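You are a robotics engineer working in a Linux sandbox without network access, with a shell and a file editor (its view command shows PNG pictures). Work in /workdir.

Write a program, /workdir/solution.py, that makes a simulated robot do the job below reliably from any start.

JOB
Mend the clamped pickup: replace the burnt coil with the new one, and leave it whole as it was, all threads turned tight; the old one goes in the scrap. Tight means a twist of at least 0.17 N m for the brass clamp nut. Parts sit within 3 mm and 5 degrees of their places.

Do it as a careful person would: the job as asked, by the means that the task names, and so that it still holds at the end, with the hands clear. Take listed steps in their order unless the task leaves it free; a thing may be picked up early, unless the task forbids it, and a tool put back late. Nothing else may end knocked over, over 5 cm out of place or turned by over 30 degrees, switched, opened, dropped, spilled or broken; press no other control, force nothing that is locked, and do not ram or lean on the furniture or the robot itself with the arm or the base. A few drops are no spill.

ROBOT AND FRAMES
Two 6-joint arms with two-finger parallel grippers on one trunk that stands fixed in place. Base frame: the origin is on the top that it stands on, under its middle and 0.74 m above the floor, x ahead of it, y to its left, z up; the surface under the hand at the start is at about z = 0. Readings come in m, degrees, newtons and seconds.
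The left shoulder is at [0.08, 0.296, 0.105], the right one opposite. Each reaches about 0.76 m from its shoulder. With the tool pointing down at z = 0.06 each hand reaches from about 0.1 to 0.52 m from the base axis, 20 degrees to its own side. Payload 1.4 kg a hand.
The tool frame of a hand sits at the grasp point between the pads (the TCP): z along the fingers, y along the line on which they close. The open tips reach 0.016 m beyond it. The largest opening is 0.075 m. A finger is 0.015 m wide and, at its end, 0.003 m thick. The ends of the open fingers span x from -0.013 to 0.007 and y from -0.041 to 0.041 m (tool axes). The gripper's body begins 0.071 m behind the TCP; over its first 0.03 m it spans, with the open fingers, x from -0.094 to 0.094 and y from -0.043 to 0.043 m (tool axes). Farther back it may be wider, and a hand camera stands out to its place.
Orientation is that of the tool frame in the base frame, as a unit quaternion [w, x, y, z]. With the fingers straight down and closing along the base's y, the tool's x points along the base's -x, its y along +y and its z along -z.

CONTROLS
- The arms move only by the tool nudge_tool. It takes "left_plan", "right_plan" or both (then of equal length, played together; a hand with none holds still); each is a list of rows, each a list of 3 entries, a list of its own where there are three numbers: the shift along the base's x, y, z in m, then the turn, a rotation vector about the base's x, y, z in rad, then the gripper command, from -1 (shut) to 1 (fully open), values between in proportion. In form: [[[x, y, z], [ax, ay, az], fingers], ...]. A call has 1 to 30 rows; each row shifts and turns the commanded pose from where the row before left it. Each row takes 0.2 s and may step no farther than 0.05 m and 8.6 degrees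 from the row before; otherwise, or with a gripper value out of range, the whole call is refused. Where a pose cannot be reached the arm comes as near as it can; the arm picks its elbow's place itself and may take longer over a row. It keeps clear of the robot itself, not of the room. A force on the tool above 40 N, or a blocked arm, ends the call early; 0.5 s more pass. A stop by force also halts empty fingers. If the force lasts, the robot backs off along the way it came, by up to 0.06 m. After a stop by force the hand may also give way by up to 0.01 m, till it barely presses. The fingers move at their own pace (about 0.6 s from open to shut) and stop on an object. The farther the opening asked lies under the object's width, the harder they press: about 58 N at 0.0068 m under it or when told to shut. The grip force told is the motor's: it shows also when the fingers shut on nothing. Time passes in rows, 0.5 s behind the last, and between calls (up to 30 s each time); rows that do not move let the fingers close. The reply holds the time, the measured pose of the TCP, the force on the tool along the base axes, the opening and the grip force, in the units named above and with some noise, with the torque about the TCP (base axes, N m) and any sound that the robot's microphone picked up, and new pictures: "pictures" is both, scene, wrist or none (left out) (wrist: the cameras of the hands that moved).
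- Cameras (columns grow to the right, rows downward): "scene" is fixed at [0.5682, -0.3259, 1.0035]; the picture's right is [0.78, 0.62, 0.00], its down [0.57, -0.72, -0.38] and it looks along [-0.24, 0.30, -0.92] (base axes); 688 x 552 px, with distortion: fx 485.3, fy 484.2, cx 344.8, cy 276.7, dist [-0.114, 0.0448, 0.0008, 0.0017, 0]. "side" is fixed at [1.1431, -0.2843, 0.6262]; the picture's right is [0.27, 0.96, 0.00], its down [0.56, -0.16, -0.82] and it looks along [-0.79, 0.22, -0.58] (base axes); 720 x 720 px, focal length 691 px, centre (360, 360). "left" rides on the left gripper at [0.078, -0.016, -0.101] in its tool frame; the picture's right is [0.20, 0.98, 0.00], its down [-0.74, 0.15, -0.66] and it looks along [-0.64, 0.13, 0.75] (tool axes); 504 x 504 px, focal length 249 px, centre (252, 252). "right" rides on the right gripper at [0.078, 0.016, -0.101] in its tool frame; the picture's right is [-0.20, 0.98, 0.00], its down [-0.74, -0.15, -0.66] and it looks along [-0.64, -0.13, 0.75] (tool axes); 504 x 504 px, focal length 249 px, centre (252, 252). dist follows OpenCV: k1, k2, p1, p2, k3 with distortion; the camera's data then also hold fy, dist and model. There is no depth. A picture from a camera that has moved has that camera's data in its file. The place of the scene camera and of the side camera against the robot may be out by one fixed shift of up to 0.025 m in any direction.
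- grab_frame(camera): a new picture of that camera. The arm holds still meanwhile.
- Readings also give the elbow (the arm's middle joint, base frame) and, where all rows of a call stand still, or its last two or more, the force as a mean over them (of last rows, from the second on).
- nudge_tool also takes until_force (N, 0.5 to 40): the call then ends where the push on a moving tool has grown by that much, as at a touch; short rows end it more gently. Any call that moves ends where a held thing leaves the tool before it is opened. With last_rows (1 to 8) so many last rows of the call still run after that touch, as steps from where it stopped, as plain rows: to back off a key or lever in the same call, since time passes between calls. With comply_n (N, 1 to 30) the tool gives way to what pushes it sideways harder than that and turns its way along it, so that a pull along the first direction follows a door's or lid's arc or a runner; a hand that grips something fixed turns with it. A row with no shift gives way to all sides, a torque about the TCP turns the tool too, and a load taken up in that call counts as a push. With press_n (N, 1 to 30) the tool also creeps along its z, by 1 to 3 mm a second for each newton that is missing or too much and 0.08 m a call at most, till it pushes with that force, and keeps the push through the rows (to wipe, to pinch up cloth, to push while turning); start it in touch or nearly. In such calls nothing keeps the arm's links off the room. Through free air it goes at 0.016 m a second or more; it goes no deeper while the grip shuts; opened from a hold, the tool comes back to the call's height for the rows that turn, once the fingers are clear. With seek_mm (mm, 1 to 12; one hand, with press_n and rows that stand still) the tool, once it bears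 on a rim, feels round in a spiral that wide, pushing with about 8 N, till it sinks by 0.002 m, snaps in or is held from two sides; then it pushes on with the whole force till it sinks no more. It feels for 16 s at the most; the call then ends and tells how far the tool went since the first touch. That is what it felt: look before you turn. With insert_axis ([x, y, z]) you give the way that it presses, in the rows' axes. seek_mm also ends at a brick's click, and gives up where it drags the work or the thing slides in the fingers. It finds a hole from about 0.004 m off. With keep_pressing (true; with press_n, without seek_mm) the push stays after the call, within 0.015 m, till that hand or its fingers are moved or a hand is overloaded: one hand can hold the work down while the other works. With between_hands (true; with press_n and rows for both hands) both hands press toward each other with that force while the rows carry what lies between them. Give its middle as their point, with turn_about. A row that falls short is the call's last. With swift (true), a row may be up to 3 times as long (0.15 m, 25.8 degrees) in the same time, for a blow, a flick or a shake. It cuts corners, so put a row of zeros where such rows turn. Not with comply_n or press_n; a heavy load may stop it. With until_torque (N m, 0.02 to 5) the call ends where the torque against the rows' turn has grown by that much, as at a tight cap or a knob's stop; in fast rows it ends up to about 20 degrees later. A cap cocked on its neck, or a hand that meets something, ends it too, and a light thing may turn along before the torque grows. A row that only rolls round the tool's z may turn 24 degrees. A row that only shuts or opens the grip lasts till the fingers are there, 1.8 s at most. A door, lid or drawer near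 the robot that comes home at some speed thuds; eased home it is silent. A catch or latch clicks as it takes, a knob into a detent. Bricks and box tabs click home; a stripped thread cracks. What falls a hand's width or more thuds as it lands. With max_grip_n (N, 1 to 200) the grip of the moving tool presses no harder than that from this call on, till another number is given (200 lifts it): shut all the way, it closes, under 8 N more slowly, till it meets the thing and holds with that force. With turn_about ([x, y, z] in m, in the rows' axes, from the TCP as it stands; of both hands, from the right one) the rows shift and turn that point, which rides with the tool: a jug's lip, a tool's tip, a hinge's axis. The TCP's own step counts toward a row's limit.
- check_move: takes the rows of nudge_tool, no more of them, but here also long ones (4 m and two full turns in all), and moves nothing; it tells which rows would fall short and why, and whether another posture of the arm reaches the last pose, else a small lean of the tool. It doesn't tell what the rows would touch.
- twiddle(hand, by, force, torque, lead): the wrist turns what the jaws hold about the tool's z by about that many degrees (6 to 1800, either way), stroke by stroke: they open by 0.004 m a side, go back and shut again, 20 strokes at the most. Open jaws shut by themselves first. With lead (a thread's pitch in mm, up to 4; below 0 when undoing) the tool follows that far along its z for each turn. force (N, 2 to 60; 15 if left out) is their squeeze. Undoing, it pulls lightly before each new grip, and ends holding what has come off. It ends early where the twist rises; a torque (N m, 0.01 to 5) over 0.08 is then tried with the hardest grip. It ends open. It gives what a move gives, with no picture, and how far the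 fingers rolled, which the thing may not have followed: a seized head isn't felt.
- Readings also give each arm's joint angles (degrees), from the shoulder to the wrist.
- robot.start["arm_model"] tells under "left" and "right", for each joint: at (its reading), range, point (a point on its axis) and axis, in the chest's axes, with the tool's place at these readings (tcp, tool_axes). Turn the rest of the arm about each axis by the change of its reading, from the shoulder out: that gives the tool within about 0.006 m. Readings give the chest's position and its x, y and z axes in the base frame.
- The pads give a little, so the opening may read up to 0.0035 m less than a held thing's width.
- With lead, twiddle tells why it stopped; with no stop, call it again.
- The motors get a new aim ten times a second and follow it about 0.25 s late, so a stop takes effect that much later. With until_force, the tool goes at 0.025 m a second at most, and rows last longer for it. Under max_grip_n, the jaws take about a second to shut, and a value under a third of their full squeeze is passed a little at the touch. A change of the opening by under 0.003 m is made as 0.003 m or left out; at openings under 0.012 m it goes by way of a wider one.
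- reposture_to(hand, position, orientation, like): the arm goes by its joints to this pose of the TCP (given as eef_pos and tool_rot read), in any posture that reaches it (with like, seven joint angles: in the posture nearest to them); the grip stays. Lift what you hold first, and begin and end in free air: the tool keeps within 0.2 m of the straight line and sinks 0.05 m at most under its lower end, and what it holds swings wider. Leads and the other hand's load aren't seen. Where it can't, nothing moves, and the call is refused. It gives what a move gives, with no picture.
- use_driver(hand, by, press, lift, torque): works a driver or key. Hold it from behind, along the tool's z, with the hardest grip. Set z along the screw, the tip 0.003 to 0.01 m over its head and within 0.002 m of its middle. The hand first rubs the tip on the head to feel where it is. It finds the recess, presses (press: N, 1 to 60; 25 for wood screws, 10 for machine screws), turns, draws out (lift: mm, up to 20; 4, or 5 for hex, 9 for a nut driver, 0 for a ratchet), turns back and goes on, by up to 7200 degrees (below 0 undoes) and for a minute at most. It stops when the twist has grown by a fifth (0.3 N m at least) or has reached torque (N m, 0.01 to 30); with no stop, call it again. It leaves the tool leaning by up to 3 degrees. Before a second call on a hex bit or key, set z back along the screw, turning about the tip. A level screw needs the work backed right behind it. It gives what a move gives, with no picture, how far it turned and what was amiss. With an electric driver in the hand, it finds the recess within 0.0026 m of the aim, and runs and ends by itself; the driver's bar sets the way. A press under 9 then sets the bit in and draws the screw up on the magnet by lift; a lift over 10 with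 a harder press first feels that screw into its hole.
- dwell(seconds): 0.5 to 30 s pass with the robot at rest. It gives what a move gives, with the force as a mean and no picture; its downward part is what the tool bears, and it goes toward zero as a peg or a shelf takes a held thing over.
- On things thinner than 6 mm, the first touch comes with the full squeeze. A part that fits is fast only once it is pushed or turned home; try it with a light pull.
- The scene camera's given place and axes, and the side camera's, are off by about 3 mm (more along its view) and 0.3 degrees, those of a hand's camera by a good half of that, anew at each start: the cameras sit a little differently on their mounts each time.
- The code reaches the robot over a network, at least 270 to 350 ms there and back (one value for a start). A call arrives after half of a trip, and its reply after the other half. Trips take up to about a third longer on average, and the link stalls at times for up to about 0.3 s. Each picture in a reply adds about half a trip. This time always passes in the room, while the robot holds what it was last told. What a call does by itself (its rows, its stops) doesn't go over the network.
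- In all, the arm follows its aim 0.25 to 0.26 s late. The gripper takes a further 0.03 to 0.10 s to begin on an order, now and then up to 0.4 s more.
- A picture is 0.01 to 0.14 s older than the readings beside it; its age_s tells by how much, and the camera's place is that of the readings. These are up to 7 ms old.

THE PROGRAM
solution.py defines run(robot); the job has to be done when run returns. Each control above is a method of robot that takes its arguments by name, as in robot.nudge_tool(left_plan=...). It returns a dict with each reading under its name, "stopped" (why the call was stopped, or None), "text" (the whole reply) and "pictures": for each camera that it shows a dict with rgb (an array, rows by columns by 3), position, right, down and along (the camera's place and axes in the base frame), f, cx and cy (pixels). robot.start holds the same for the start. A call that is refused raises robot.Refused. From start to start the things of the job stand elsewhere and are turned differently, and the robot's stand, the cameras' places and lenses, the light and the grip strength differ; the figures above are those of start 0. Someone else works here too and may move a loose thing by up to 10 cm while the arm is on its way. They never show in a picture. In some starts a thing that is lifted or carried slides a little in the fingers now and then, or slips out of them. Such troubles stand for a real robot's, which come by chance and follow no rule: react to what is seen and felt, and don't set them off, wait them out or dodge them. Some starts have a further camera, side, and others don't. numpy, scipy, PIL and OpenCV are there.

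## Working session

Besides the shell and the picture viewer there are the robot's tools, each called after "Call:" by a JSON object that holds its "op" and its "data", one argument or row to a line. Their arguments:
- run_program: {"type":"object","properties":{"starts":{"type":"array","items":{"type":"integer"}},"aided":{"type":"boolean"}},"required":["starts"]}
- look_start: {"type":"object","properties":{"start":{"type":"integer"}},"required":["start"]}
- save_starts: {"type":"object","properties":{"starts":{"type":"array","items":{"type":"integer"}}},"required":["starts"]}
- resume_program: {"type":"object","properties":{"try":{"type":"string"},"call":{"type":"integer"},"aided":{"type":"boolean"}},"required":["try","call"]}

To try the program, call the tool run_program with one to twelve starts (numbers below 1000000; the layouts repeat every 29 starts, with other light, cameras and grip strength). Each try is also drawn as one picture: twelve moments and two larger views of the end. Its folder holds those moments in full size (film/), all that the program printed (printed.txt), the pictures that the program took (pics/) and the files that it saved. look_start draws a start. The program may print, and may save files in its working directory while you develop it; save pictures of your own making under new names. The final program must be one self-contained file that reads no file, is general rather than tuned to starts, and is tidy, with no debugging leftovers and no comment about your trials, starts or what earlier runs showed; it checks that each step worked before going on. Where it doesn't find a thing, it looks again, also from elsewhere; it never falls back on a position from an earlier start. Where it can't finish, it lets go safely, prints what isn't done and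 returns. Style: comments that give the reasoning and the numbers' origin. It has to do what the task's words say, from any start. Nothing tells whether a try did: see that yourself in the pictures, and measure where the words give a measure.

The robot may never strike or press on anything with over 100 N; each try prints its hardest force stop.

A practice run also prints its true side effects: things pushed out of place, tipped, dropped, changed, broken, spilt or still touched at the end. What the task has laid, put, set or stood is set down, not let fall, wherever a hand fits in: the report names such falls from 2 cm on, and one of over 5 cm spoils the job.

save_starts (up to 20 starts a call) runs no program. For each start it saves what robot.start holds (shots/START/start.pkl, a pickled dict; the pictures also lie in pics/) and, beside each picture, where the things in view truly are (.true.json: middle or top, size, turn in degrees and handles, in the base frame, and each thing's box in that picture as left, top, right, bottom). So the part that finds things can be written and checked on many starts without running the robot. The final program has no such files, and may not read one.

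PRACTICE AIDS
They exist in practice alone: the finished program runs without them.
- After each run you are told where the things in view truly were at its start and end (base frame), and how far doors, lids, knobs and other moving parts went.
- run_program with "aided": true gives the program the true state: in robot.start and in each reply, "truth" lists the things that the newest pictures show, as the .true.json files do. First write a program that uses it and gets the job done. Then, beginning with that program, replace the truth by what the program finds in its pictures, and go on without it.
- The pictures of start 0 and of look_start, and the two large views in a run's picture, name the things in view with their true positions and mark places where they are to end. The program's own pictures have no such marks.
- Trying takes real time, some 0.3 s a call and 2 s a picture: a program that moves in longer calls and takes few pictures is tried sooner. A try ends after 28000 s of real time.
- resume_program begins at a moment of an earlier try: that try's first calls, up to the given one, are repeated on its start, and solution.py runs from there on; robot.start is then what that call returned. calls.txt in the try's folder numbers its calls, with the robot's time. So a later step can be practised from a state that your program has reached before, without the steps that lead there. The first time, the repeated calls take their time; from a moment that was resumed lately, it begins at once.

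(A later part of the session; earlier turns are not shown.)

View /workdir/runs/051_start241/film.png

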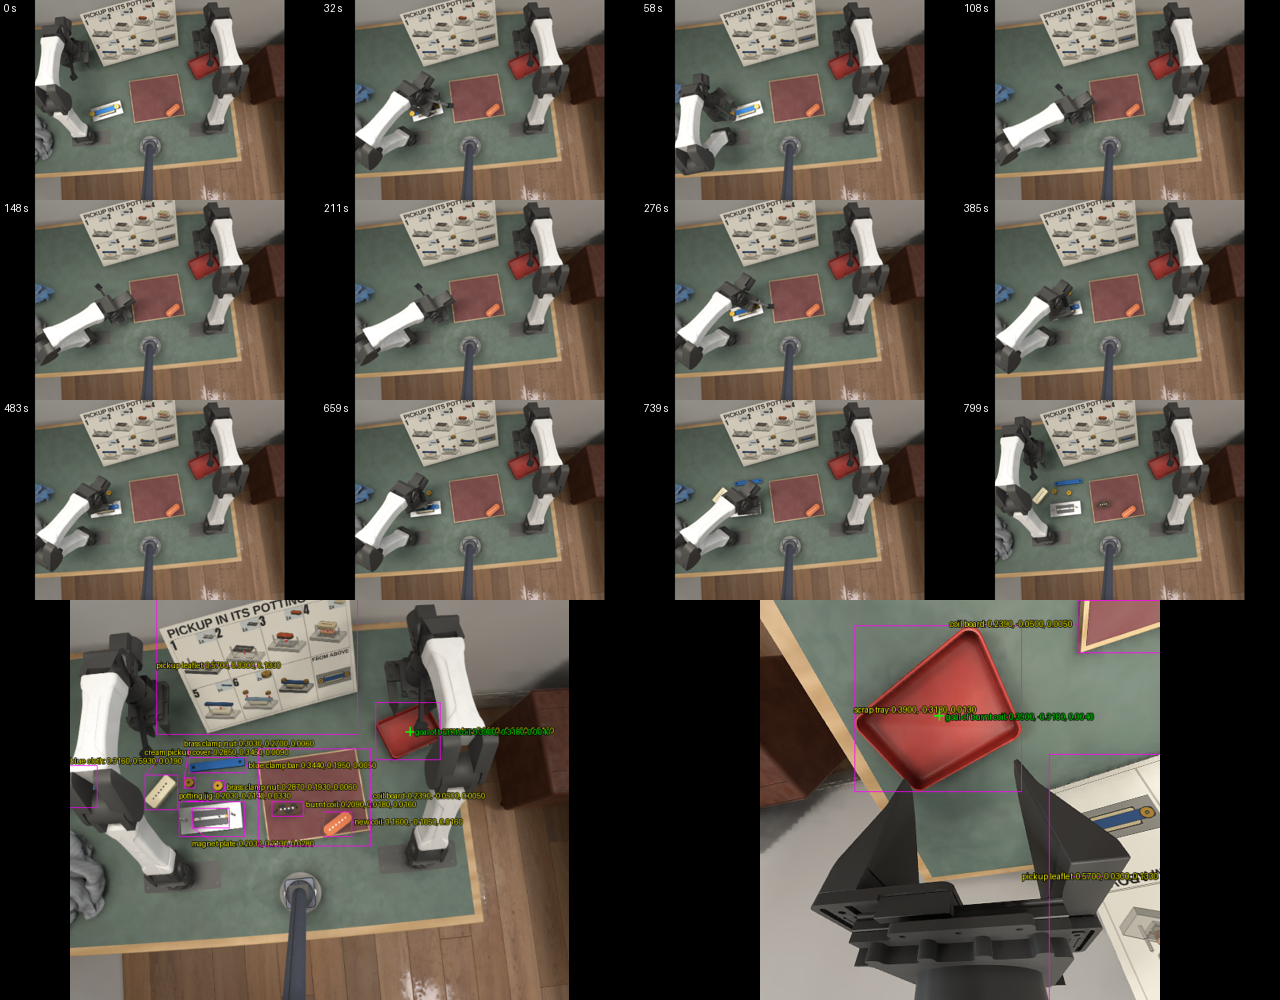

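```bash
cd /workdir && cat src/e_arm.py
```

```text
# ---------------------------------------------------------------- an arm

FULL_OPENING, FULL_GRIP = 0.075, 200
TIP = 0.016  # how far the fingertips reach beyond the TCP
ROW_TURN = np.radians(8.3)  # just under the limit for a row
DOWN = frame(axes=np.diag([-1.0, 1.0, -1.0]))
EASY_REACH = 0.33  # distance from a shoulder at which an upright hand has room to spare
TUCKED = (-28, 108, 78, 90, 0)  # joints 2 to 6 with the hand 0.2 m up and 0.18 m from the shoulder
LEAST_BEND = 29  # the elbow is straight at 14 degrees; near that, its friction reads as a force of 40 N

# Corners of a shut finger's outline in the tool frame: inner edge (0, 1), tip (2), outer edge (3),
# and where that ends on the finger nearer to the camera (4) and on the farther one (5).
FINGER = np.array([[-48.6, 3.0, -27.7], [-12.5, 0.8, 12.3], [4.0, 4.1, 16.8],
                   [4.1, 8.8, -10.1], [6.4, 24.1, -51.9], [0.6, 27.9, -44.1]]) / 1000
BODY_ROW = 345  # the gripper's body fills a hand picture from this row down


def hand_points(opening):
    """Points in the tool frame that outline the fingers and the gripper's body."""
    half = opening / 2
    finger = np.r_[np.linspace([-0.013, half + 0.003, TIP], [-0.072, half + 0.02, -0.055], 10),
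                   np.linspace([-0.013, half, TIP], [-0.075, half + 0.004, -0.055], 10),
                   np.linspace([0.007, half + 0.004, TIP], [0.005, half + 0.009, -0.01], 4),
                   np.linspace([0.005, half + 0.009, -0.01], [0.008, half + 0.028, -0.05], 6)]
    body = grid(np.linspace(-0.094, 0.094, 11), np.linspace(-0.043, 0.043, 5), [-0.071, -0.1]).reshape(-1, 3)
    return np.r_[finger, finger * [1, -1, 1], body]


class Mishap(Exception):
    """A step did not work out; it may be tried again."""


class Arm:
    """One arm with its gripper and camera.

    The joints read a few degrees off. `offsets` holds the estimate of that, and all poses
    that go in and out of this class are corrected by it.
    """

    def __init__(self, robot, side):
        self.robot, self.side, self.reply = robot, side, robot.start
        model = robot.start["arm_model"][side]
        chest = frame(robot.start["chest position"], np.transpose(robot.start["chest axes"]))
        self.moving = np.ptp(model["range"], axis=1) > 0
        axes = np.array(model["axis"])[self.moving] @ chest[:3, :3].T
        self.axes = axes / norm(axes, axis=1, keepdims=True)
        self.pivots = moved(chest, model["point"])[self.moving]
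        self.rest = np.array(model["at"])[self.moving]
        self.rest_pose = chest @ frame(model["tcp"], rotation(rotation_vector(np.transpose(model["tool_axes"]))))
        self.limits = np.array(model["range"])[self.moving].T
        self.limits[0, 2] = LEAST_BEND
        self.offsets = np.zeros(6)
        self.calibrated = False
        self.mount = inv(self.read_pose) @ camera_pose(robot.start["pictures"][side])
        self.mount_checks = []
        self.aim = self.read_pose
        self.opening = self.reading("gripper_width")
        self.home = self.angles
        self.held = self.grasp = None  # the thing in the fingers and its pose in the tool frame
        self.snags = []  # poses at which the hand has been stopped or has missed

    def reading(self, name):
        return self.reply[f"{self.side}_{name}"]

    @property
    def angles(self):
        return np.array(self.reading("joint angles"))[self.moving]

    @property
    def read_pose(self):
        return frame(self.reading("eef_pos"), Rotation.from_quat(np.roll(self.reading("tool_rot"), -1)).as_matrix())

    @property
    def pose(self):
        return self.corrected(self.read_pose, self.angles, self.offsets)

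    def corrected(self, read_pose, angles, offsets):
        (plain, true), _ = self.forward(np.array([angles, angles + offsets]))
        return true @ inv(plain) @ read_pose

    def forward(self, angles):
        """Tool poses and their Jacobians for rows of joint angles."""
        poses = np.tile(np.eye(4), (len(angles), 1, 1))
        link, axes, pivots = poses.copy(), [], []
        for axis, pivot, turn in zip(self.axes, self.pivots, np.radians(angles - self.rest).T):
            axes.append(poses[:, :3, :3] @ axis)
            pivots.append(poses[:, :3, :3] @ pivot + poses[:, :3, 3])
            link[:, :3, :3] = rotation(turn[:, None] * axis)
            link[:, :3, 3] = pivot - link[:, :3, :3] @ pivot
            poses = poses @ link
        poses = poses @ self.rest_pose
        columns = [np.c_[np.cross(axis, poses[:, :3, 3] - pivot), axis] for axis, pivot in zip(axes, pivots)]
        return poses, np.stack(columns, axis=2)

    def solve(self, goals, margin=4.0):
        """Joint angles for tool poses, and whether each is reached `margin` degrees inside the limits."""
        goals = np.asarray(goals)
        # Start facing the goal, with the wrist's last two joints in the middle of their ranges.
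        angles = np.tile(np.r_[self.rest[:4], 90, 0], (len(goals), 1))
        away, at_rest = goals[:, :2, 3] - self.pivots[0, :2], self.rest_pose[:2, 3] - self.pivots[0, :2]
        angles[:, 0] += np.degrees(np.arctan2(away[:, 1], away[:, 0]) - np.arctan2(at_rest[1], at_rest[0])) * self.axes[0, 2]
        weights = np.repeat([1, 0.15], 3)  # a radian counts as much as the hand is long
        for _ in range(30):
            poses, slopes = self.forward(angles + self.offsets)
            turn = Rotation.from_matrix(goals[:, :3, :3] @ poses[:, :3, :3].transpose(0, 2, 1)).as_rotvec()
            error, slopes = np.c_[goals[:, :3, 3] - poses[:, :3, 3], turn] * weights, slopes * weights[:, None]
            if abs(error).max() < 2e-5:
                break
            across = slopes.transpose(0, 2, 1)
            change = np.degrees(np.linalg.solve(across @ slopes + 1e-4 * np.eye(6), across @ error[..., None])[..., 0])
            change /= np.maximum(1, abs(change).max(axis=1, keepdims=True) / 15)
            angles = np.clip(angles + change, self.limits[0] + margin, self.limits[1] - margin)
        return angles, norm(error, axis=1) < 0.001

    def rows_to(self, goals, start, stride, swing=ROW_TURN):
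        """Rows that lead the command from `start` through the goals, and the pose they end at."""
        angles, _ = self.solve(goals, 0)
        plain, true = self.forward(angles)[0], self.forward(angles + self.offsets)[0]
        rows = []
        for pose in plain @ inv(true) @ np.asarray(goals):
            shift, turn = pose[:3, 3] - start[:3, 3], rotation_vector(pose @ inv(start))
            count = int(max(norm(shift) / stride, norm(turn) / swing)) + 1
            rows += [self.row(shift / count, turn / count)] * count
            start = pose
        return rows, start

    def row(self, shift=(0, 0, 0), turn=(0, 0, 0)):
        fingers = np.clip(2 * self.opening / FULL_OPENING - 1, -1, 1)
        return [[float(value) for value in shift], [float(value) for value in turn], float(fingers)]

    def play(self, rows, **options):
        """Run rows; returns whether they were cut short."""
        for first in range(0, len(rows), 30):
            self.reply = self.robot.nudge_tool(**{f"{self.side}_plan": rows[first:first + 30]}, **options)
            cut_short = bool(self.reply["stopped"]) or "out of reach" in self.reply["text"]
            if cut_short:
                self.aim = self.read_pose
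                break
        if self.held and ("left the tool" in self.reply["text"] or self.reading("gripper_width") < 0.3 * self.held.width):
            lost, self.held = self.held, None
            lost.pose, lost.astray = None, True
            raise Mishap(f"the {lost.name} slipped out of the fingers")
        return cut_short

    def move(self, *goals, stride=0.03, bound=False, **options):
        """Move through the goals; returns whether the move was cut short.

        A free hand steps from where it is, which takes out the joints' lag. One that is `bound`
        by something fixed steps from its last command, so that the push does not build up.
        """
        rows, self.aim = self.rows_to(goals, self.aim if bound else self.read_pose, stride)
        return self.play(rows + [self.row()], **options)

    def settle(self, goal, within=0.0007):
        """Friction holds the joints off their aim, so step again by what is missing."""
        for _ in range(4):
            if self.move(goal, stride=0.015):
                self.snags.append(goal)
                raise Mishap(f"the {self.side} hand was stopped short of its aim")
            missing = goal[:3, 3] - self.pose[:3, 3]
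            if self.reading("contact_force")[2] > 10 and missing[2] < 0:  # it stands on something: ease off
                self.move(lifted(self.pose, 0.004))
                break
            if norm(missing) < within:
                break

    def route(self, goal, height):
        """Up to `height`, across on the joints' own arc, which keeps the roll in range, and down."""
        start = self.pose
        (end,), (reached,) = self.solve([goal], 0)
        if not reached:
            raise Mishap(f"the {self.side} arm cannot reach where it has to go")
        count = 2 + int(abs(end - self.angles).max() / 7)
        poses = self.forward(np.linspace(self.angles, end, count) + self.offsets)[0]
        poses[:, 2, 3] = np.linspace(max(start[2, 3], height), max(goal[2, 3], height), count)
        angles, _ = self.solve(self.drawn_in(poses[int(start[2, 3] > height):]), 1)
        return [*self.forward(angles + self.offsets)[0], goal]  # where a joint is at its end, the hand gives way

    def drawn_in(self, poses):
        """The poses, moved toward the shoulder where they would stretch the arm."""
        poses = np.array(poses)
        for _ in range(8):
            stretched = ~self.solve(poses, 1)[1] & (norm(poses[:, :2, 3] - self.pivots[0, :2], axis=1) > EASY_REACH)
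            if not stretched.any():
                break
            poses[stretched, :2, 3] += 0.015 * (self.pivots[0, :2] - poses[stretched, :2, 3])
        return poses

    def is_clear(self, *goals):
        """The robot's own check of poses, which knows of its mast, its base and the other arm."""
        angles, _ = self.solve(goals[:1], 0)
        halfway = self.pose_at(*(angles[0] + self.angles) / 2)  # keeps the roll's direction
        rows, _ = self.rows_to([lifted(halfway, 0.02), *goals], self.read_pose, np.inf, np.inf)
        verdict = self.robot.check_move(**{f"{self.side}_plan": rows}).get(f"{self.side} hand would fall short", "")
        return set(re.findall(r"\d+", verdict.split("(")[0])) <= {"1"}

    def pose_at(self, *angles):
        return self.forward(np.array([angles]) + self.offsets)[0][0]

    @property
    def at_home(self):
        return abs(self.angles - self.home).max() < 5

    def travel(self, goal, height):
        """The start pose may be close beside something tall, so the arm tucks in before it swings away."""
        if self.at_home:
            self.cross(self.pose_at(self.home[0], *TUCKED), height)
        self.cross(goal, height)

    def go_home(self, height):
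        if not self.at_home:
            self.cross(self.pose_at(self.home[0], *TUCKED), height)
            self.cross(self.pose_at(*self.home), height)

    def cross(self, goal, height):
        self.move(*self.route(goal, height), stride=0.035)
        if "robot's body" in self.reply["text"]:  # farther ahead there is room to swing round
            ahead = level(x=0.08)
            start, end = (lifted(pose, max(0, height - pose[2, 3])) for pose in (self.pose, goal))
            if not self.move(start, ahead @ start):
                self.move(*self.route(ahead @ end, height), end, goal)
        if self.reply["stopped"] or norm((goal - self.pose)[:3, 3]) > 0.025:  # it may trail by a centimetre
            self.snags.append(goal)
            raise Mishap(f"the {self.side} hand was stopped on its way")

    def open(self, opening):
        self.opening, self.held = min(opening, FULL_OPENING), None
        self.play([self.row()] * 2)

    def shut(self, force):
        self.opening = 0.0
        self.play([self.row()] * 3, max_grip_n=force)
        return self.reading("gripper_width")

    def finger_outlines(self):
        """Both fingers' corners, the one on the camera's side first."""
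        corners = FINGER + [0, self.reading("gripper_width") / 2, 0]
        near = np.sign(self.mount[1, 3])
        return corners[[0, 1, 2, 3, 4]] * [1, near, 1], corners[[0, 1, 2, 3, 5]] * [1, -near, 1]

    def look(self):
        picture = self.robot.grab_frame(camera=self.side)["pictures"][self.side]
        if len(self.mount_checks) < 5 and self.reading("gripper_width") > FULL_OPENING - 0.001:
            self.check_mount(View(picture, self.mount))
        pose = self.pose
        view = View(picture, pose @ self.mount)
        view.clear[BODY_ROW:] = 0
        for corners in self.finger_outlines():
            roots = [corners[4] + [0.005, 0, -0.025], corners[4] * [0, 1, 0] + [-0.07, 0, -0.07], [-0.07, corners[0, 1], -0.05]]
            view.blank(moved(pose, np.r_[corners, roots]))
        return view

    def check_mount(self, view):
        """The camera sits a millimetre or two off its given place; the open fingers show where."""
        wires = [Wire(part) for corners in self.finger_outlines() for part in (corners[:2], corners[2:])]
        seen, match = fit(view, wires, np.eye(4), np.eye(4), spread(2, 2, 0.1, 0.1), reaches=(8, 6, 4, 3, 2, 1.5))
        if match > 0.75:
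            self.mount_checks.append(self.mount[:3, 3] - seen[:3, 3])
            self.mount = frame(np.median(self.mount_checks, axis=0), self.mount[:3, :3])

    def calibrate(self, sightings):
        """Find the joint offsets with which all sightings show one level thing standing on the bench.

        A sighting is the read pose, the joint angles and the thing's pose in the tool frame.
        Backlash leaves about 1.2 mm and 0.5 degrees unexplained; offsets are about 2 degrees.
        """
        def misfit(values):
            errors = [untwist(inv(self.corrected(read_pose, angles, values[:6])) @ level(*values[6:8], 0, values[8]) @ inv(seen))
                      / spread(1.2, 1.2, 0.5, 0.5) for read_pose, angles, seen in sightings]
            return np.concatenate(errors + [values[:6] / 2])

        first = sightings[0][0] @ sightings[0][2]
        values = least_squares(misfit, np.r_[self.offsets, first[:2, 3], yaw_of(first)], loss="soft_l1", f_scale=2).x
        self.offsets = values[:6]
        return level(*values[6:8], 0, values[8])
```

```bash
cd /workdir && sed -n 1,420p src/f_job.py
```

```text
# ---------------------------------------------------------------- the job

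TRAVEL = 0.105  # TCP height at which a held part clears the studs by 2 cm
GRIP = 40  # N for carrying and for running the nuts
TRIES = 8  # for each step
PLAY = 0.022  # how much wider than a part the fingers open
PAD = np.array([-0.002, 0, TIP])  # middle of the pads' ends in the tool frame
CLEAR, SURE, LIKELY = 0.75, 0.6, 0.35  # shares of matching edges; glare can wash out half of them
TIGHT = 0.34  # N m as read: twice what is asked, as the wrist's friction adds up to 0.1
ELBOW_ROOM = 0.14  # the robot lets a gripper's body come about so near to the axis of an arm's base


def turned(pose, yaw):
    return pose @ level(yaw=yaw)


def turned_like(pose, other):
    """The pose or its half turn, whichever points more nearly as the other does."""
    return turned(pose, 180 * (abs(wrapped(yaw_of(pose) - yaw_of(other))) > 90))


def levelled(pose):
    return level(*pose[:3, 3], yaw_of(pose))


def grip_pose(height, yaw=0.0, pitch=0.0, lean=0.0):
    """The tool's pose in a thing's frame, with the fingertips `height` over its underside."""
    axes = Rotation.from_euler("ZXY", [yaw, lean, pitch], degrees=True).as_matrix()
    return frame(UP * height, axes) @ DOWN @ frame(-PAD)


def nut_grip(nut, yaw=0.0):
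    """The fingertips hold a nut 3.5 mm up its side, clear of the bar, and a little higher when slanted."""
    return grip_pose(0.0035 + 0.004 * np.sin(np.radians(nut.slant)), yaw, nut.slant)


def is_square(grip):
    """Whether a grip is nearly upright, with the pads flat on the thing's sides."""
    return tilt_of(grip) > 165 and abs(grip[2, 1]) < 0.05


class Job:
    def __init__(self, robot):
        self.robot = robot
        self.arms = [Arm(robot, "left"), Arm(robot, "right")]
        self.cameras = [camera for camera in ("scene", "side") if camera in robot.start["pictures"]]
        self.arm = None  # the one that works at the jig
        self.jig, self.tray = Thing("jig", [JIG], not_bench), Thing("scrap tray", [TRAY], red_plastic)
        self.burnt = Thing("burnt coil", COILS, scorched, (0, 0, 0.025), 0.012)
        self.coil = Thing("new coil", COILS, orange, (0, 0, 0.025), 0.012)
        self.cover = Thing("cover", COVERS, cream, (0, 0, 0.025), 0.013)
        self.bar = Thing("clamp bar", BARS, blue_paint, (0, 0, 0.043), 0.023)
        self.nuts = [Thing("clamp nut", NUTS, brass, (x, 0, 0.053), 0.013) for x in (-STUD_X, STUD_X)]
        self.parts = [self.burnt, self.coil, self.cover, self.bar, *self.nuts]
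        self.fitted = {part: part.seat for part in self.parts if part is not self.coil}  # poses on the jig
        self.scene_shift = np.zeros(3)
        self.bench_views = []
        self.turns = dict.fromkeys(self.nuts, 0.0)  # how far each nut has been counted off the bar
        self.roll_ranges = {}
        self.surveyed = False

    def other(self, arm):
        return self.arms[arm is self.arms[0]]

    def nearer_arm(self, thing):
        return min(self.arms, key=lambda arm: norm(arm.pivots[0, :2] - thing.pose[:2, 3]))

    # ------------------------------------------------------------ finding things

    def fixed_view(self, camera):
        picture = self.robot.grab_frame(camera=camera)["pictures"][camera]
        return View(picture, frame(self.scene_shift * (camera == "scene")) @ camera_pose(picture))

    def jig_shape(self, without=None):
        shape = list(JIG)
        if self.cover not in self.fitted:
            shape += MAGNETS + PINS
        for part, pose in self.fitted.items():
            if part is not without:
                shape += placed(part.shape, pose)
        return shape

    def spot(self, view, thing, low=(0, -0.6), high=(0.95, 0.6)):
        """The best place for a thing in a wide view and its merit, which is about 1.8 for a clear sight."""
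        found = []
        for shape in reversed(thing.shapes if thing.astray else [thing.shape]):
            thing.lie(shape)
            for pose, merit in patches(view, thing, low, high, 5):
                if merit > 0.3 and self.is_possible(view, thing, pose):
                    pose, match = locate(view, self.jig_shape() if thing is self.jig else shape, pose, spread(6, 1, 0.5, 4))
                    if thing is self.jig:  # glare may leave nothing of it but the outline
                        match = (match + fit(view, JIG[:1], pose, pose, spread(2, 1, 0.5, 2), reaches=(2, 1.5))[1]) / 2
                    found.append((pose, merit + match))
        return max(found, key=lambda pair: pair[1], default=(None, 0))

    def taken(self, view, pose, thing):
        """Whether what shows at this pose is another part of the same shape."""
        top = moved(pose, UP * thing.height)
        width = thing.width * view.focal[0] / norm(top - view.pose[:3, 3])
        return any(norm(view.pixels(moved(other.pose, UP * other.height)) - view.pixels(top)) < 0.7 * width
                   for other in self.parts if other is not thing and other.shapes is thing.shapes and other.pose is not None)

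    def outlooks(self):
        """Views of the bench: the fixed cameras', then more with each arm swung to the middle."""
        yield from map(self.fixed_view, self.cameras)
        for arm in self.arms:
            self.make_way(arm)
            inward = -45 * np.sign(arm.pivots[0, 1])
            for roll in (0, 70, -70):
                goal = level(*arm.pivots[0, :2], 0.16, inward) @ level(0.28, yaw=roll) @ DOWN
                if arm.is_clear(goal):
                    arm.travel(goal, TRAVEL)
                    yield arm.look()
                    if roll == 0:
                        yield from map(self.fixed_view, self.cameras)

    def find(self, thing):
        """Search the bench. A poorer sight counts only after every outlook has been tried."""
        best = (None, 0)
        for view in self.outlooks():
            best = max(best, self.spot(view, thing), key=lambda pair: pair[1])
            if best[1] > 1.5:
                break
        if best[1] < 1.15:
            thing.astray = thing in self.parts
            raise Mishap(f"the {thing.name} is nowhere to be seen")
        thing.pose = levelled(best[0])

    def is_possible(self, view, thing, pose):
        """Rule out fits that are seen edge on, as those match any line, or that lie in or on another thing."""
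        eye = moved(inv(pose), view.pose[:3, 3])
        in_jig = thing is not self.jig and self.jig.pose is not None and self.jig.lies_under(pose, 0) and pose[2, 3] < 0.012
        too_steep = tilt_of(pose) > (45 if thing.astray else 30)
        return eye[2] > 0.25 * norm(eye) and not (too_steep or in_jig or self.taken(view, pose, thing))

    def sighting(self, arm, view, thing, guess, doubt, without=None):
        """A thing's best pose near a guess, and how well it matches."""
        others = [block for part in (arm.held, without) if part for block in placed(part.shape, part.pose)]
        if thing is self.jig:
            pose, match = locate(view, self.jig_shape(without), guess, doubt, others)
        else:
            jig = placed(self.jig_shape(), self.jig.pose) if self.jig.pose is not None else []
            pose, match = locate(view, thing.shape, guess, doubt, others + jig)
            match += 0.25 * colour_match(view, thing, pose) - 0.05  # shadow takes away edges, but hardly the colour
            if thing.astray and jig and is_phantom(view, thing, pose, jig):
                match = 0
        return pose, match * self.is_possible(view, thing, pose)

    def see(self, arm, view, thing, near, without=None):
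        """Place a thing in a hand picture; `near` says that it was seen from close by before."""
        if thing.astray:
            return self.see_fallen(arm, view, thing)
        # One picture tells depth and tilt poorly, so a calibrated arm is trusted for them.
        last = levelled(thing.pose) if tilt_of(thing.pose) < 7 else thing.pose
        height, tilt = (2, 0.6) if arm.calibrated else (3, 3)
        if arm.calibrated and thing is self.jig:
            last[2, 3], height, tilt = 0, 0.6, 0.25
        pose, match = self.sighting(arm, view, thing, last, spread(2.5, height, tilt, 1.5), without)
        stayed = match > (LIKELY if near else (LIKELY + SURE) / 2) and norm(pose[:3, 3] - last[:3, 3]) < 0.006
        if match < (SURE if stayed else CLEAR):
            floor = last[2, 3] * (last[2, 3] > 0.015 and thing in self.parts)
            guesses = [guess for guess, merit in patches(view, thing, last[:2, 3] - 0.2, last[:2, 3] + 0.2, 3, floor)
                       if merit > 0.4 and self.is_possible(view, thing, guess)]
            doubt = {self.jig: spread(12, height if arm.calibrated else 6, tilt, 5),
                     self.tray: spread(15, 12, 3, 5)}.get(thing, spread(12, 5, 8, 0.1 if thing.round else 5))
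            for guess in [last] + guesses:
                if match < SURE or (match < CLEAR and norm(guess[:3, 3] - pose[:3, 3]) < 0.05):
                    other, better = self.sighting(arm, view, thing, turned_like(guess, last), doubt, without)
                    if better > max(match + 0.1, SURE):
                        pose, match, stayed = other, better, False
        self.note("see", thing, view, pose, match)
        if match < SURE and not stayed:
            return False
        self.relocate(thing, levelled(pose) if thing is self.tray else pose)
        return True

    def see_fallen(self, arm, view, part):
        """Place a part that may lie any way up, on the bench or on the jig, flat or leaning."""
        last, found = part.pose, [(0, part.shape, part.pose)]
        for floors in ((), (0.003, 0.022, 0.04, 0.055)):
            for shape in part.shapes:
                part.lie(shape)
                guesses = [] if floors else [last]
                for floor in floors:
                    guesses += [turned_like(guess, last) for guess, merit
                                in patches(view, part, last[:2, 3] - 0.2, last[:2, 3] + 0.2, 5, floor)
                                if merit > 0.25 and self.is_possible(view, part, guess)
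                                and (floor < BOARD_TOP or self.jig.lies_under(guess, 0.02))][:2]
                for guess in guesses:
                    doubt = spread(6, 5, 8, 0.1 if part.round else 5) * [1, 1, 1, 2.5 if floors else 1, 1, 1]
                    pose, match = self.sighting(arm, view, part, guess, doubt)
                    found.append((match - tilt_of(pose) / 400, shape, pose))  # lying flat is likelier
            match, shape, pose = max(found, key=lambda entry: entry[0])
            if match > 0.9:
                break
        part.lie(shape)
        self.note("see", part, view, pose, match)
        if match > SURE:
            part.pose = pose
        return match > SURE

    def relocate(self, thing, pose):
        thing.pose = pose
        if thing is self.jig:
            for part, place in self.fitted.items():
                part.pose = pose @ place

    def see_jig(self, view, without=None):
        if not self.see(self.arm, view, self.jig, True, without):
            self.jig.pose = None
            raise Mishap("the jig is not where it was")
        if self.bar in self.fitted:  # the nuts drag the bar about, so the jig's own edges tell best where its studs are
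            others = [Placed(part.shape[0], part.pose) for part in (*self.fitted, self.arm.held) if part]
            standing = level(*self.jig.pose[:2, 3], 0, yaw_of(self.jig.pose))
            pose, match = fit(view, JIG, self.jig.pose, standing, spread(2.5, 0.6, 0.25, 1.5), others)
            if match > SURE:
                self.relocate(self.jig, pose)

    def see_held(self, arm, view):
        """The pads fix a held thing sideways; along them it may have slid or tipped.

        Edges behind it can draw a fit aside, so only a clearly better one replaces the last.
        """
        thing = arm.held
        pose = last = arm.pose @ arm.grasp
        match = max(fit(view, thing.shape, last, last, spread(0.001, 0.001, 0.001, 0.001), reaches=(2,))[1], LIKELY - 0.1)
        doubt = np.r_[0.003, 0.001, 0.003, np.radians([1.5, 3 if thing.round else 5, 1.5])]
        for widening in (1, np.array([3, 1, 2, 1, 3, 1])):
            other, better = locate(view, thing.shape, last, doubt * widening)
            if better > match + 0.1:
                pose, match = other, better
            if match > SURE:
                break
        self.note("held", thing, view, pose, match)
        thing.pose, arm.grasp = pose, inv(arm.pose) @ pose

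    def see_fitted(self, view, part):
        """Measure how a part sits on the jig; returns its pose in the jig's frame, or None if it is not there."""
        self.see_jig(view, without=part)
        others = placed(self.jig_shape(without=part)[len(JIG):], self.jig.pose)
        doubt = spread(0.4, 2.5, 0.4, 0.1) if part.round else spread(1.5, 2.5, 1.5, 1.5)
        pose, match = locate(view, part.shape, part.pose, doubt, others)
        self.note("fitted", part, view, pose, match)
        if match < LIKELY:
            return None
        place = inv(self.jig.pose) @ pose
        # A nut is free only along its stud; the other parts lie flat and have some play sideways.
        self.fitted[part] = (level(*part.seat[:2, 3], np.clip(place[2, 3] - part.seat[2, 3], 0, THREAD_LENGTH) + part.seat[2, 3])
                             if part.round else level(*place[:2, 3], part.seat[2, 3], yaw_of(place)))
        return place

    def note(self, *args):
        pass

    # ------------------------------------------------------------ choosing poses and places

    def headroom(self, points, without):
        """Height of points over the bench and over all that lies on it."""
        blocks = placed(self.jig_shape(without), self.jig.pose) if self.jig.pose is not None else []
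        for thing in (self.tray, *self.parts):
            if thing.pose is not None and thing is not without and thing not in self.fitted:
                blocks += placed(thing.shape[:1], thing.pose)
        bench = min(0, without.pose[2, 3])  # the arm's errors can make it seem a little lower
        return np.min([points[..., 2] - bench] + [block.headroom(points) for block in blocks], axis=0)

    def elbow_room(self, points):
        """How far the points are from the arms' bases and from the mast, which is 3 cm slimmer."""
        return np.min([norm(points[..., :2], axis=-1) + 0.03,
                       *(norm(points[..., :2] - arm.pivots[0, :2], axis=-1) for arm in self.arms)], axis=0)

    def choose(self, arm, goals, costs, check=True, onward=()):
        """Index of the cheapest tool pose that the arm can come down on and go `onward` from, or None.

        A wrist rolled far round, an arm stretched far out and a gripper close to the robot add to the cost.
        """
        def like(blocked):
            """Poses within 3 cm and 25 degrees of a blocked one are likely to be blocked too."""
            return ((norm(goals[:, :2, 3] - blocked[:2, 3], axis=1) < 0.03)
                    & (norm(rotation_vector(inv(blocked) @ goals), axis=1) < 0.44))

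        goals = np.array(goals)
        angles, reached = arm.solve(goals)
        costs = costs + (angles[:, 5] / 120) ** 4 + (np.maximum(0, 45 - angles[:, 2]) / 8) ** 2
        costs += 100 * np.maximum(0, ELBOW_ROOM - self.elbow_room(goals[:, :3, 3] - 0.06 * goals[:, :3, 2]))
        costs += 3 * sum(map(like, arm.snags))
        costs[~reached] = np.inf
        for _ in range(20):
            index = costs.argmin()
            if costs[index] == np.inf:
                break
            above = arm.drawn_in([lifted(goals[index], max(0, TRAVEL - goals[index][2, 3]))])
            poses = [*above, goals[index], *(goals[index] @ step for step in onward)]
            if arm.solve(above, 0)[1].all() and (not check or arm.is_clear(*poses)):
                return index
            costs += 3 * like(goals[index])
            costs[index] = np.inf
        return None

    def best_grip(self, arm, thing, check=True):
        """The tool's pose in the thing's frame for taking it, or None; far things need a slanted hand."""
        gaps = [0.003 if thing in self.fitted else 0.002] * (not thing.sideways) + [0.4 * thing.height] * thing.astray
        options = grid(gaps, np.arange(0, 360, 30 if thing.round else 180), steps(40, 10), steps(12, 6)).reshape(-1, 4)
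        grips = [grip_pose(gap + 0.01 * np.sin(np.radians(abs(pitch))) + 0.025 * np.sin(np.radians(abs(lean))), yaw, pitch, lean)
                 for gap, yaw, pitch, lean in options]
        goals = [thing.pose @ grip for grip in grips]
        points = hand_points(thing.width + PLAY)
        room = self.headroom(np.array([moved(goal, points[points[:, 2] < 0.01]) for goal in goals]), thing).min(axis=1)
        costs = abs(options - [0, 0, min(thing.slant, 10), 0]) @ [100, 0, 1 / 20, 1 / 4] + 500 * np.maximum(0, 0.006 - room)
        if thing.grip is not None:  # the grip it came off with puts it back the same way round
            costs = costs + np.array([norm(rotation_vector(inv(thing.grip) @ grip)) for grip in grips]) / 3
        index = self.choose(arm, goals, costs, check=check)
        return None if index is None else grips[index]

    def free_places(self, thing, near, yaw, beyond=0.0):
        """Level poses on bare mat or bare board with room for the fingers, nearest first.

        Those with so much more room `beyond` both ends of the thing come before all others.
        """
        cell = 0.005
        points = grid(np.arange(0, 0.65, cell), np.arange(-0.6, 0.6, cell), 0)[:, :, 0]
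        fresh = self.fixed_view("scene")
        views = self.bench_views + [fresh]
        votes = [np.nansum([view.share(colour, points + UP * height) for view in views], axis=0)
                 for colour, height in ((mat, 0), (board, BOARD_TOP))]
        surfaces = [(votes[0] > 0) & (votes[1] == 0), (votes[1] > 0) & (votes[0] == 0)]
        # What is neither and wider than any thing of the job may be tall: the leaflet, an arm's base.
        wide = cv2.getStructuringElement(cv2.MORPH_ELLIPSE, (23, 23))
        tall = cv2.morphologyEx(np.uint8(votes[0] + votes[1] == 0), cv2.MORPH_OPEN, wide)
        away = cv2.distanceTransform(1 - tall, cv2.DIST_L2, 5) * cell > 0.1
        away &= (points[..., 0] > ELBOW_ROOM) & (self.elbow_room(points) > ELBOW_ROOM + 0.01)
        used = np.zeros(points.shape[:2], bool)
        for colour in (orange, red_plastic):
            used |= cv2.erode(np.uint8(fresh.share(colour, points + UP * 0.015) == 1), np.ones((3, 3))) > 0
        for other in (self.jig, self.tray, *self.parts):
            if other is not thing and other.pose is not None:
                margin = 0.02 if other is self.jig else 0.008
                local = abs(moved(inv(other.pose), points))
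                used |= (local[..., 0] < other.length / 2 + margin) & (local[..., 1] < other.width / 2 + margin)
        # A part that lies well away from the robot is still within reach after it has rolled or been shifted.
        remoteness = norm(points[..., :2] - near, axis=2) + 4 * np.maximum(0, ELBOW_ROOM + 0.085 - self.elbow_room(points))
        places, width = [], max(thing.width, thing.height)
        for surface, height in zip(surfaces, (0, BOARD_TOP)):
            solid = cv2.morphologyEx(np.uint8(surface), cv2.MORPH_CLOSE, np.ones((2, 2)))
            room = cv2.distanceTransform(solid * ~used, cv2.DIST_L2, 5) * cell
            for turn in steps(0 if thing.round else 90, 22.5):
                heading = level(yaw=yaw + turn)[:2, 0]
                fits, roomy = (np.min([np.roll(room, np.rint(along * heading / cell).astype(int), axis=(0, 1))
                                       for along in np.linspace(-reach, reach, 9)], axis=0) > width / 2 + 0.015
                               for reach in (thing.length - width) / 2 + np.array([0, beyond]))
                fits &= away & (room > width / 2 + 0.022)
                costs = remoteness + abs(turn) / 2000 - roomy
                for (x, y, _), cost in zip(points[::3, ::3][fits[::3, ::3]], costs[::3, ::3][fits[::3, ::3]]):
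                    places.append((cost, x, y, height, yaw + turn))
        self.note("map", surfaces, away, used)
        return [level(*place[1:]) for place in sorted(places)]

    # ------------------------------------------------------------ taking and setting down

    def make_way(self, arm):
        """Send the other arm back to where it stood at the start, which is known to be clear."""
        other = self.other(arm)
        if other.held:
            self.park(other, other)
        other.go_home(TRAVEL + 0.02)

    def lose(self, part):
        self.fitted.pop(part, None)
        part.pose, part.astray = None, True

    def clasp(self, arm, thing):
        """Shut the fingers on a thing, with looks on the way down."""
        self.make_way(arm)
        on_jig, near, drags = thing in self.fitted, False, 0
        for _ in range(15):
            grip = self.best_grip(arm, thing)
            if grip is None:
                raise Mishap(f"the {arm.side} hand cannot get at the {thing.name}")
            thing.grip, goal = grip, thing.pose @ grip
            arm.opening = thing.width + PLAY
            near = near and norm(rotation_vector(inv(arm.pose) @ goal)) < 0.6
            room = self.headroom(moved(goal, hand_points(arm.opening)), thing).min()
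            if near and room < -0.003 and thing.astray and arm.calibrated and drags < 3:
                self.drag_clear(arm, thing)
                near, drags = False, drags + 1
            elif near:
                arm.settle(lifted(goal, max(thing.height, -room) + 0.006), 0.002)
            else:
                arm.travel(*arm.drawn_in([lifted(goal, 0.05 - min(room, 0))]), TRAVEL)
            view, before, shape = arm.look(), thing.pose, thing.shape
            if on_jig:
                self.see_jig(view)
            elif not self.see(arm, view, thing, near):
                thing.pose = None
                raise Mishap(f"the {thing.name} is not where it was")
            change = untwist(inv(before) @ thing.pose)
            if near and norm(change[:3]) < 0.006 and thing.shape is shape:
                break
            near = norm(change[:3]) < 0.035 and abs(change[5]) < 0.3 and thing.shape is shape
        else:
            raise Mishap(f"the {thing.name} does not hold still in the pictures")
        arm.settle(thing.pose @ grip, 0.0012)
        if thing.astray and not self.jig.lies_under(thing.pose, 0.02):  # its height is less sure, so feel for the bench
            arm.move(lifted(arm.pose, -0.009), stride=0.003, until_force=4)
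            arm.move(lifted(arm.pose, 0.002))
        if abs(arm.shut(GRIP) + 0.001 - thing.width) > 0.004:
            arm.snags.append(arm.pose)
            self.lose(thing)
            raise Mishap(f"the fingers missed the {thing.name}")

    def drag_clear(self, arm, part):
        """Press the shut fingertips on a part that lies against another thing, and draw it to where there is room."""
        needed = moved(levelled(part.pose), grid(steps(part.length / 2, 0.004), steps(part.width / 2 + 0.02, 0.004), 0.002))
        shift = max((0.03 * level(yaw=yaw)[:3, 0] for yaw in range(0, 360, 15)),
                    key=lambda shift: np.mean(self.headroom(np.array([needed + shift / 2, needed + shift]), part) > 0))
        touch = frame(moved(part.pose, UP * part.height)) @ grip_pose(0, yaw_of(arm.pose @ DOWN))
        arm.opening = 0.0
        arm.move(lifted(touch, 0.03))
        arm.settle(lifted(touch, 0.005), 0.002)
        rows, _ = arm.rows_to([frame(shift) @ arm.pose], arm.read_pose, 0.003)
        arm.play([arm.row()] * 6 + rows, press_n=4)
```

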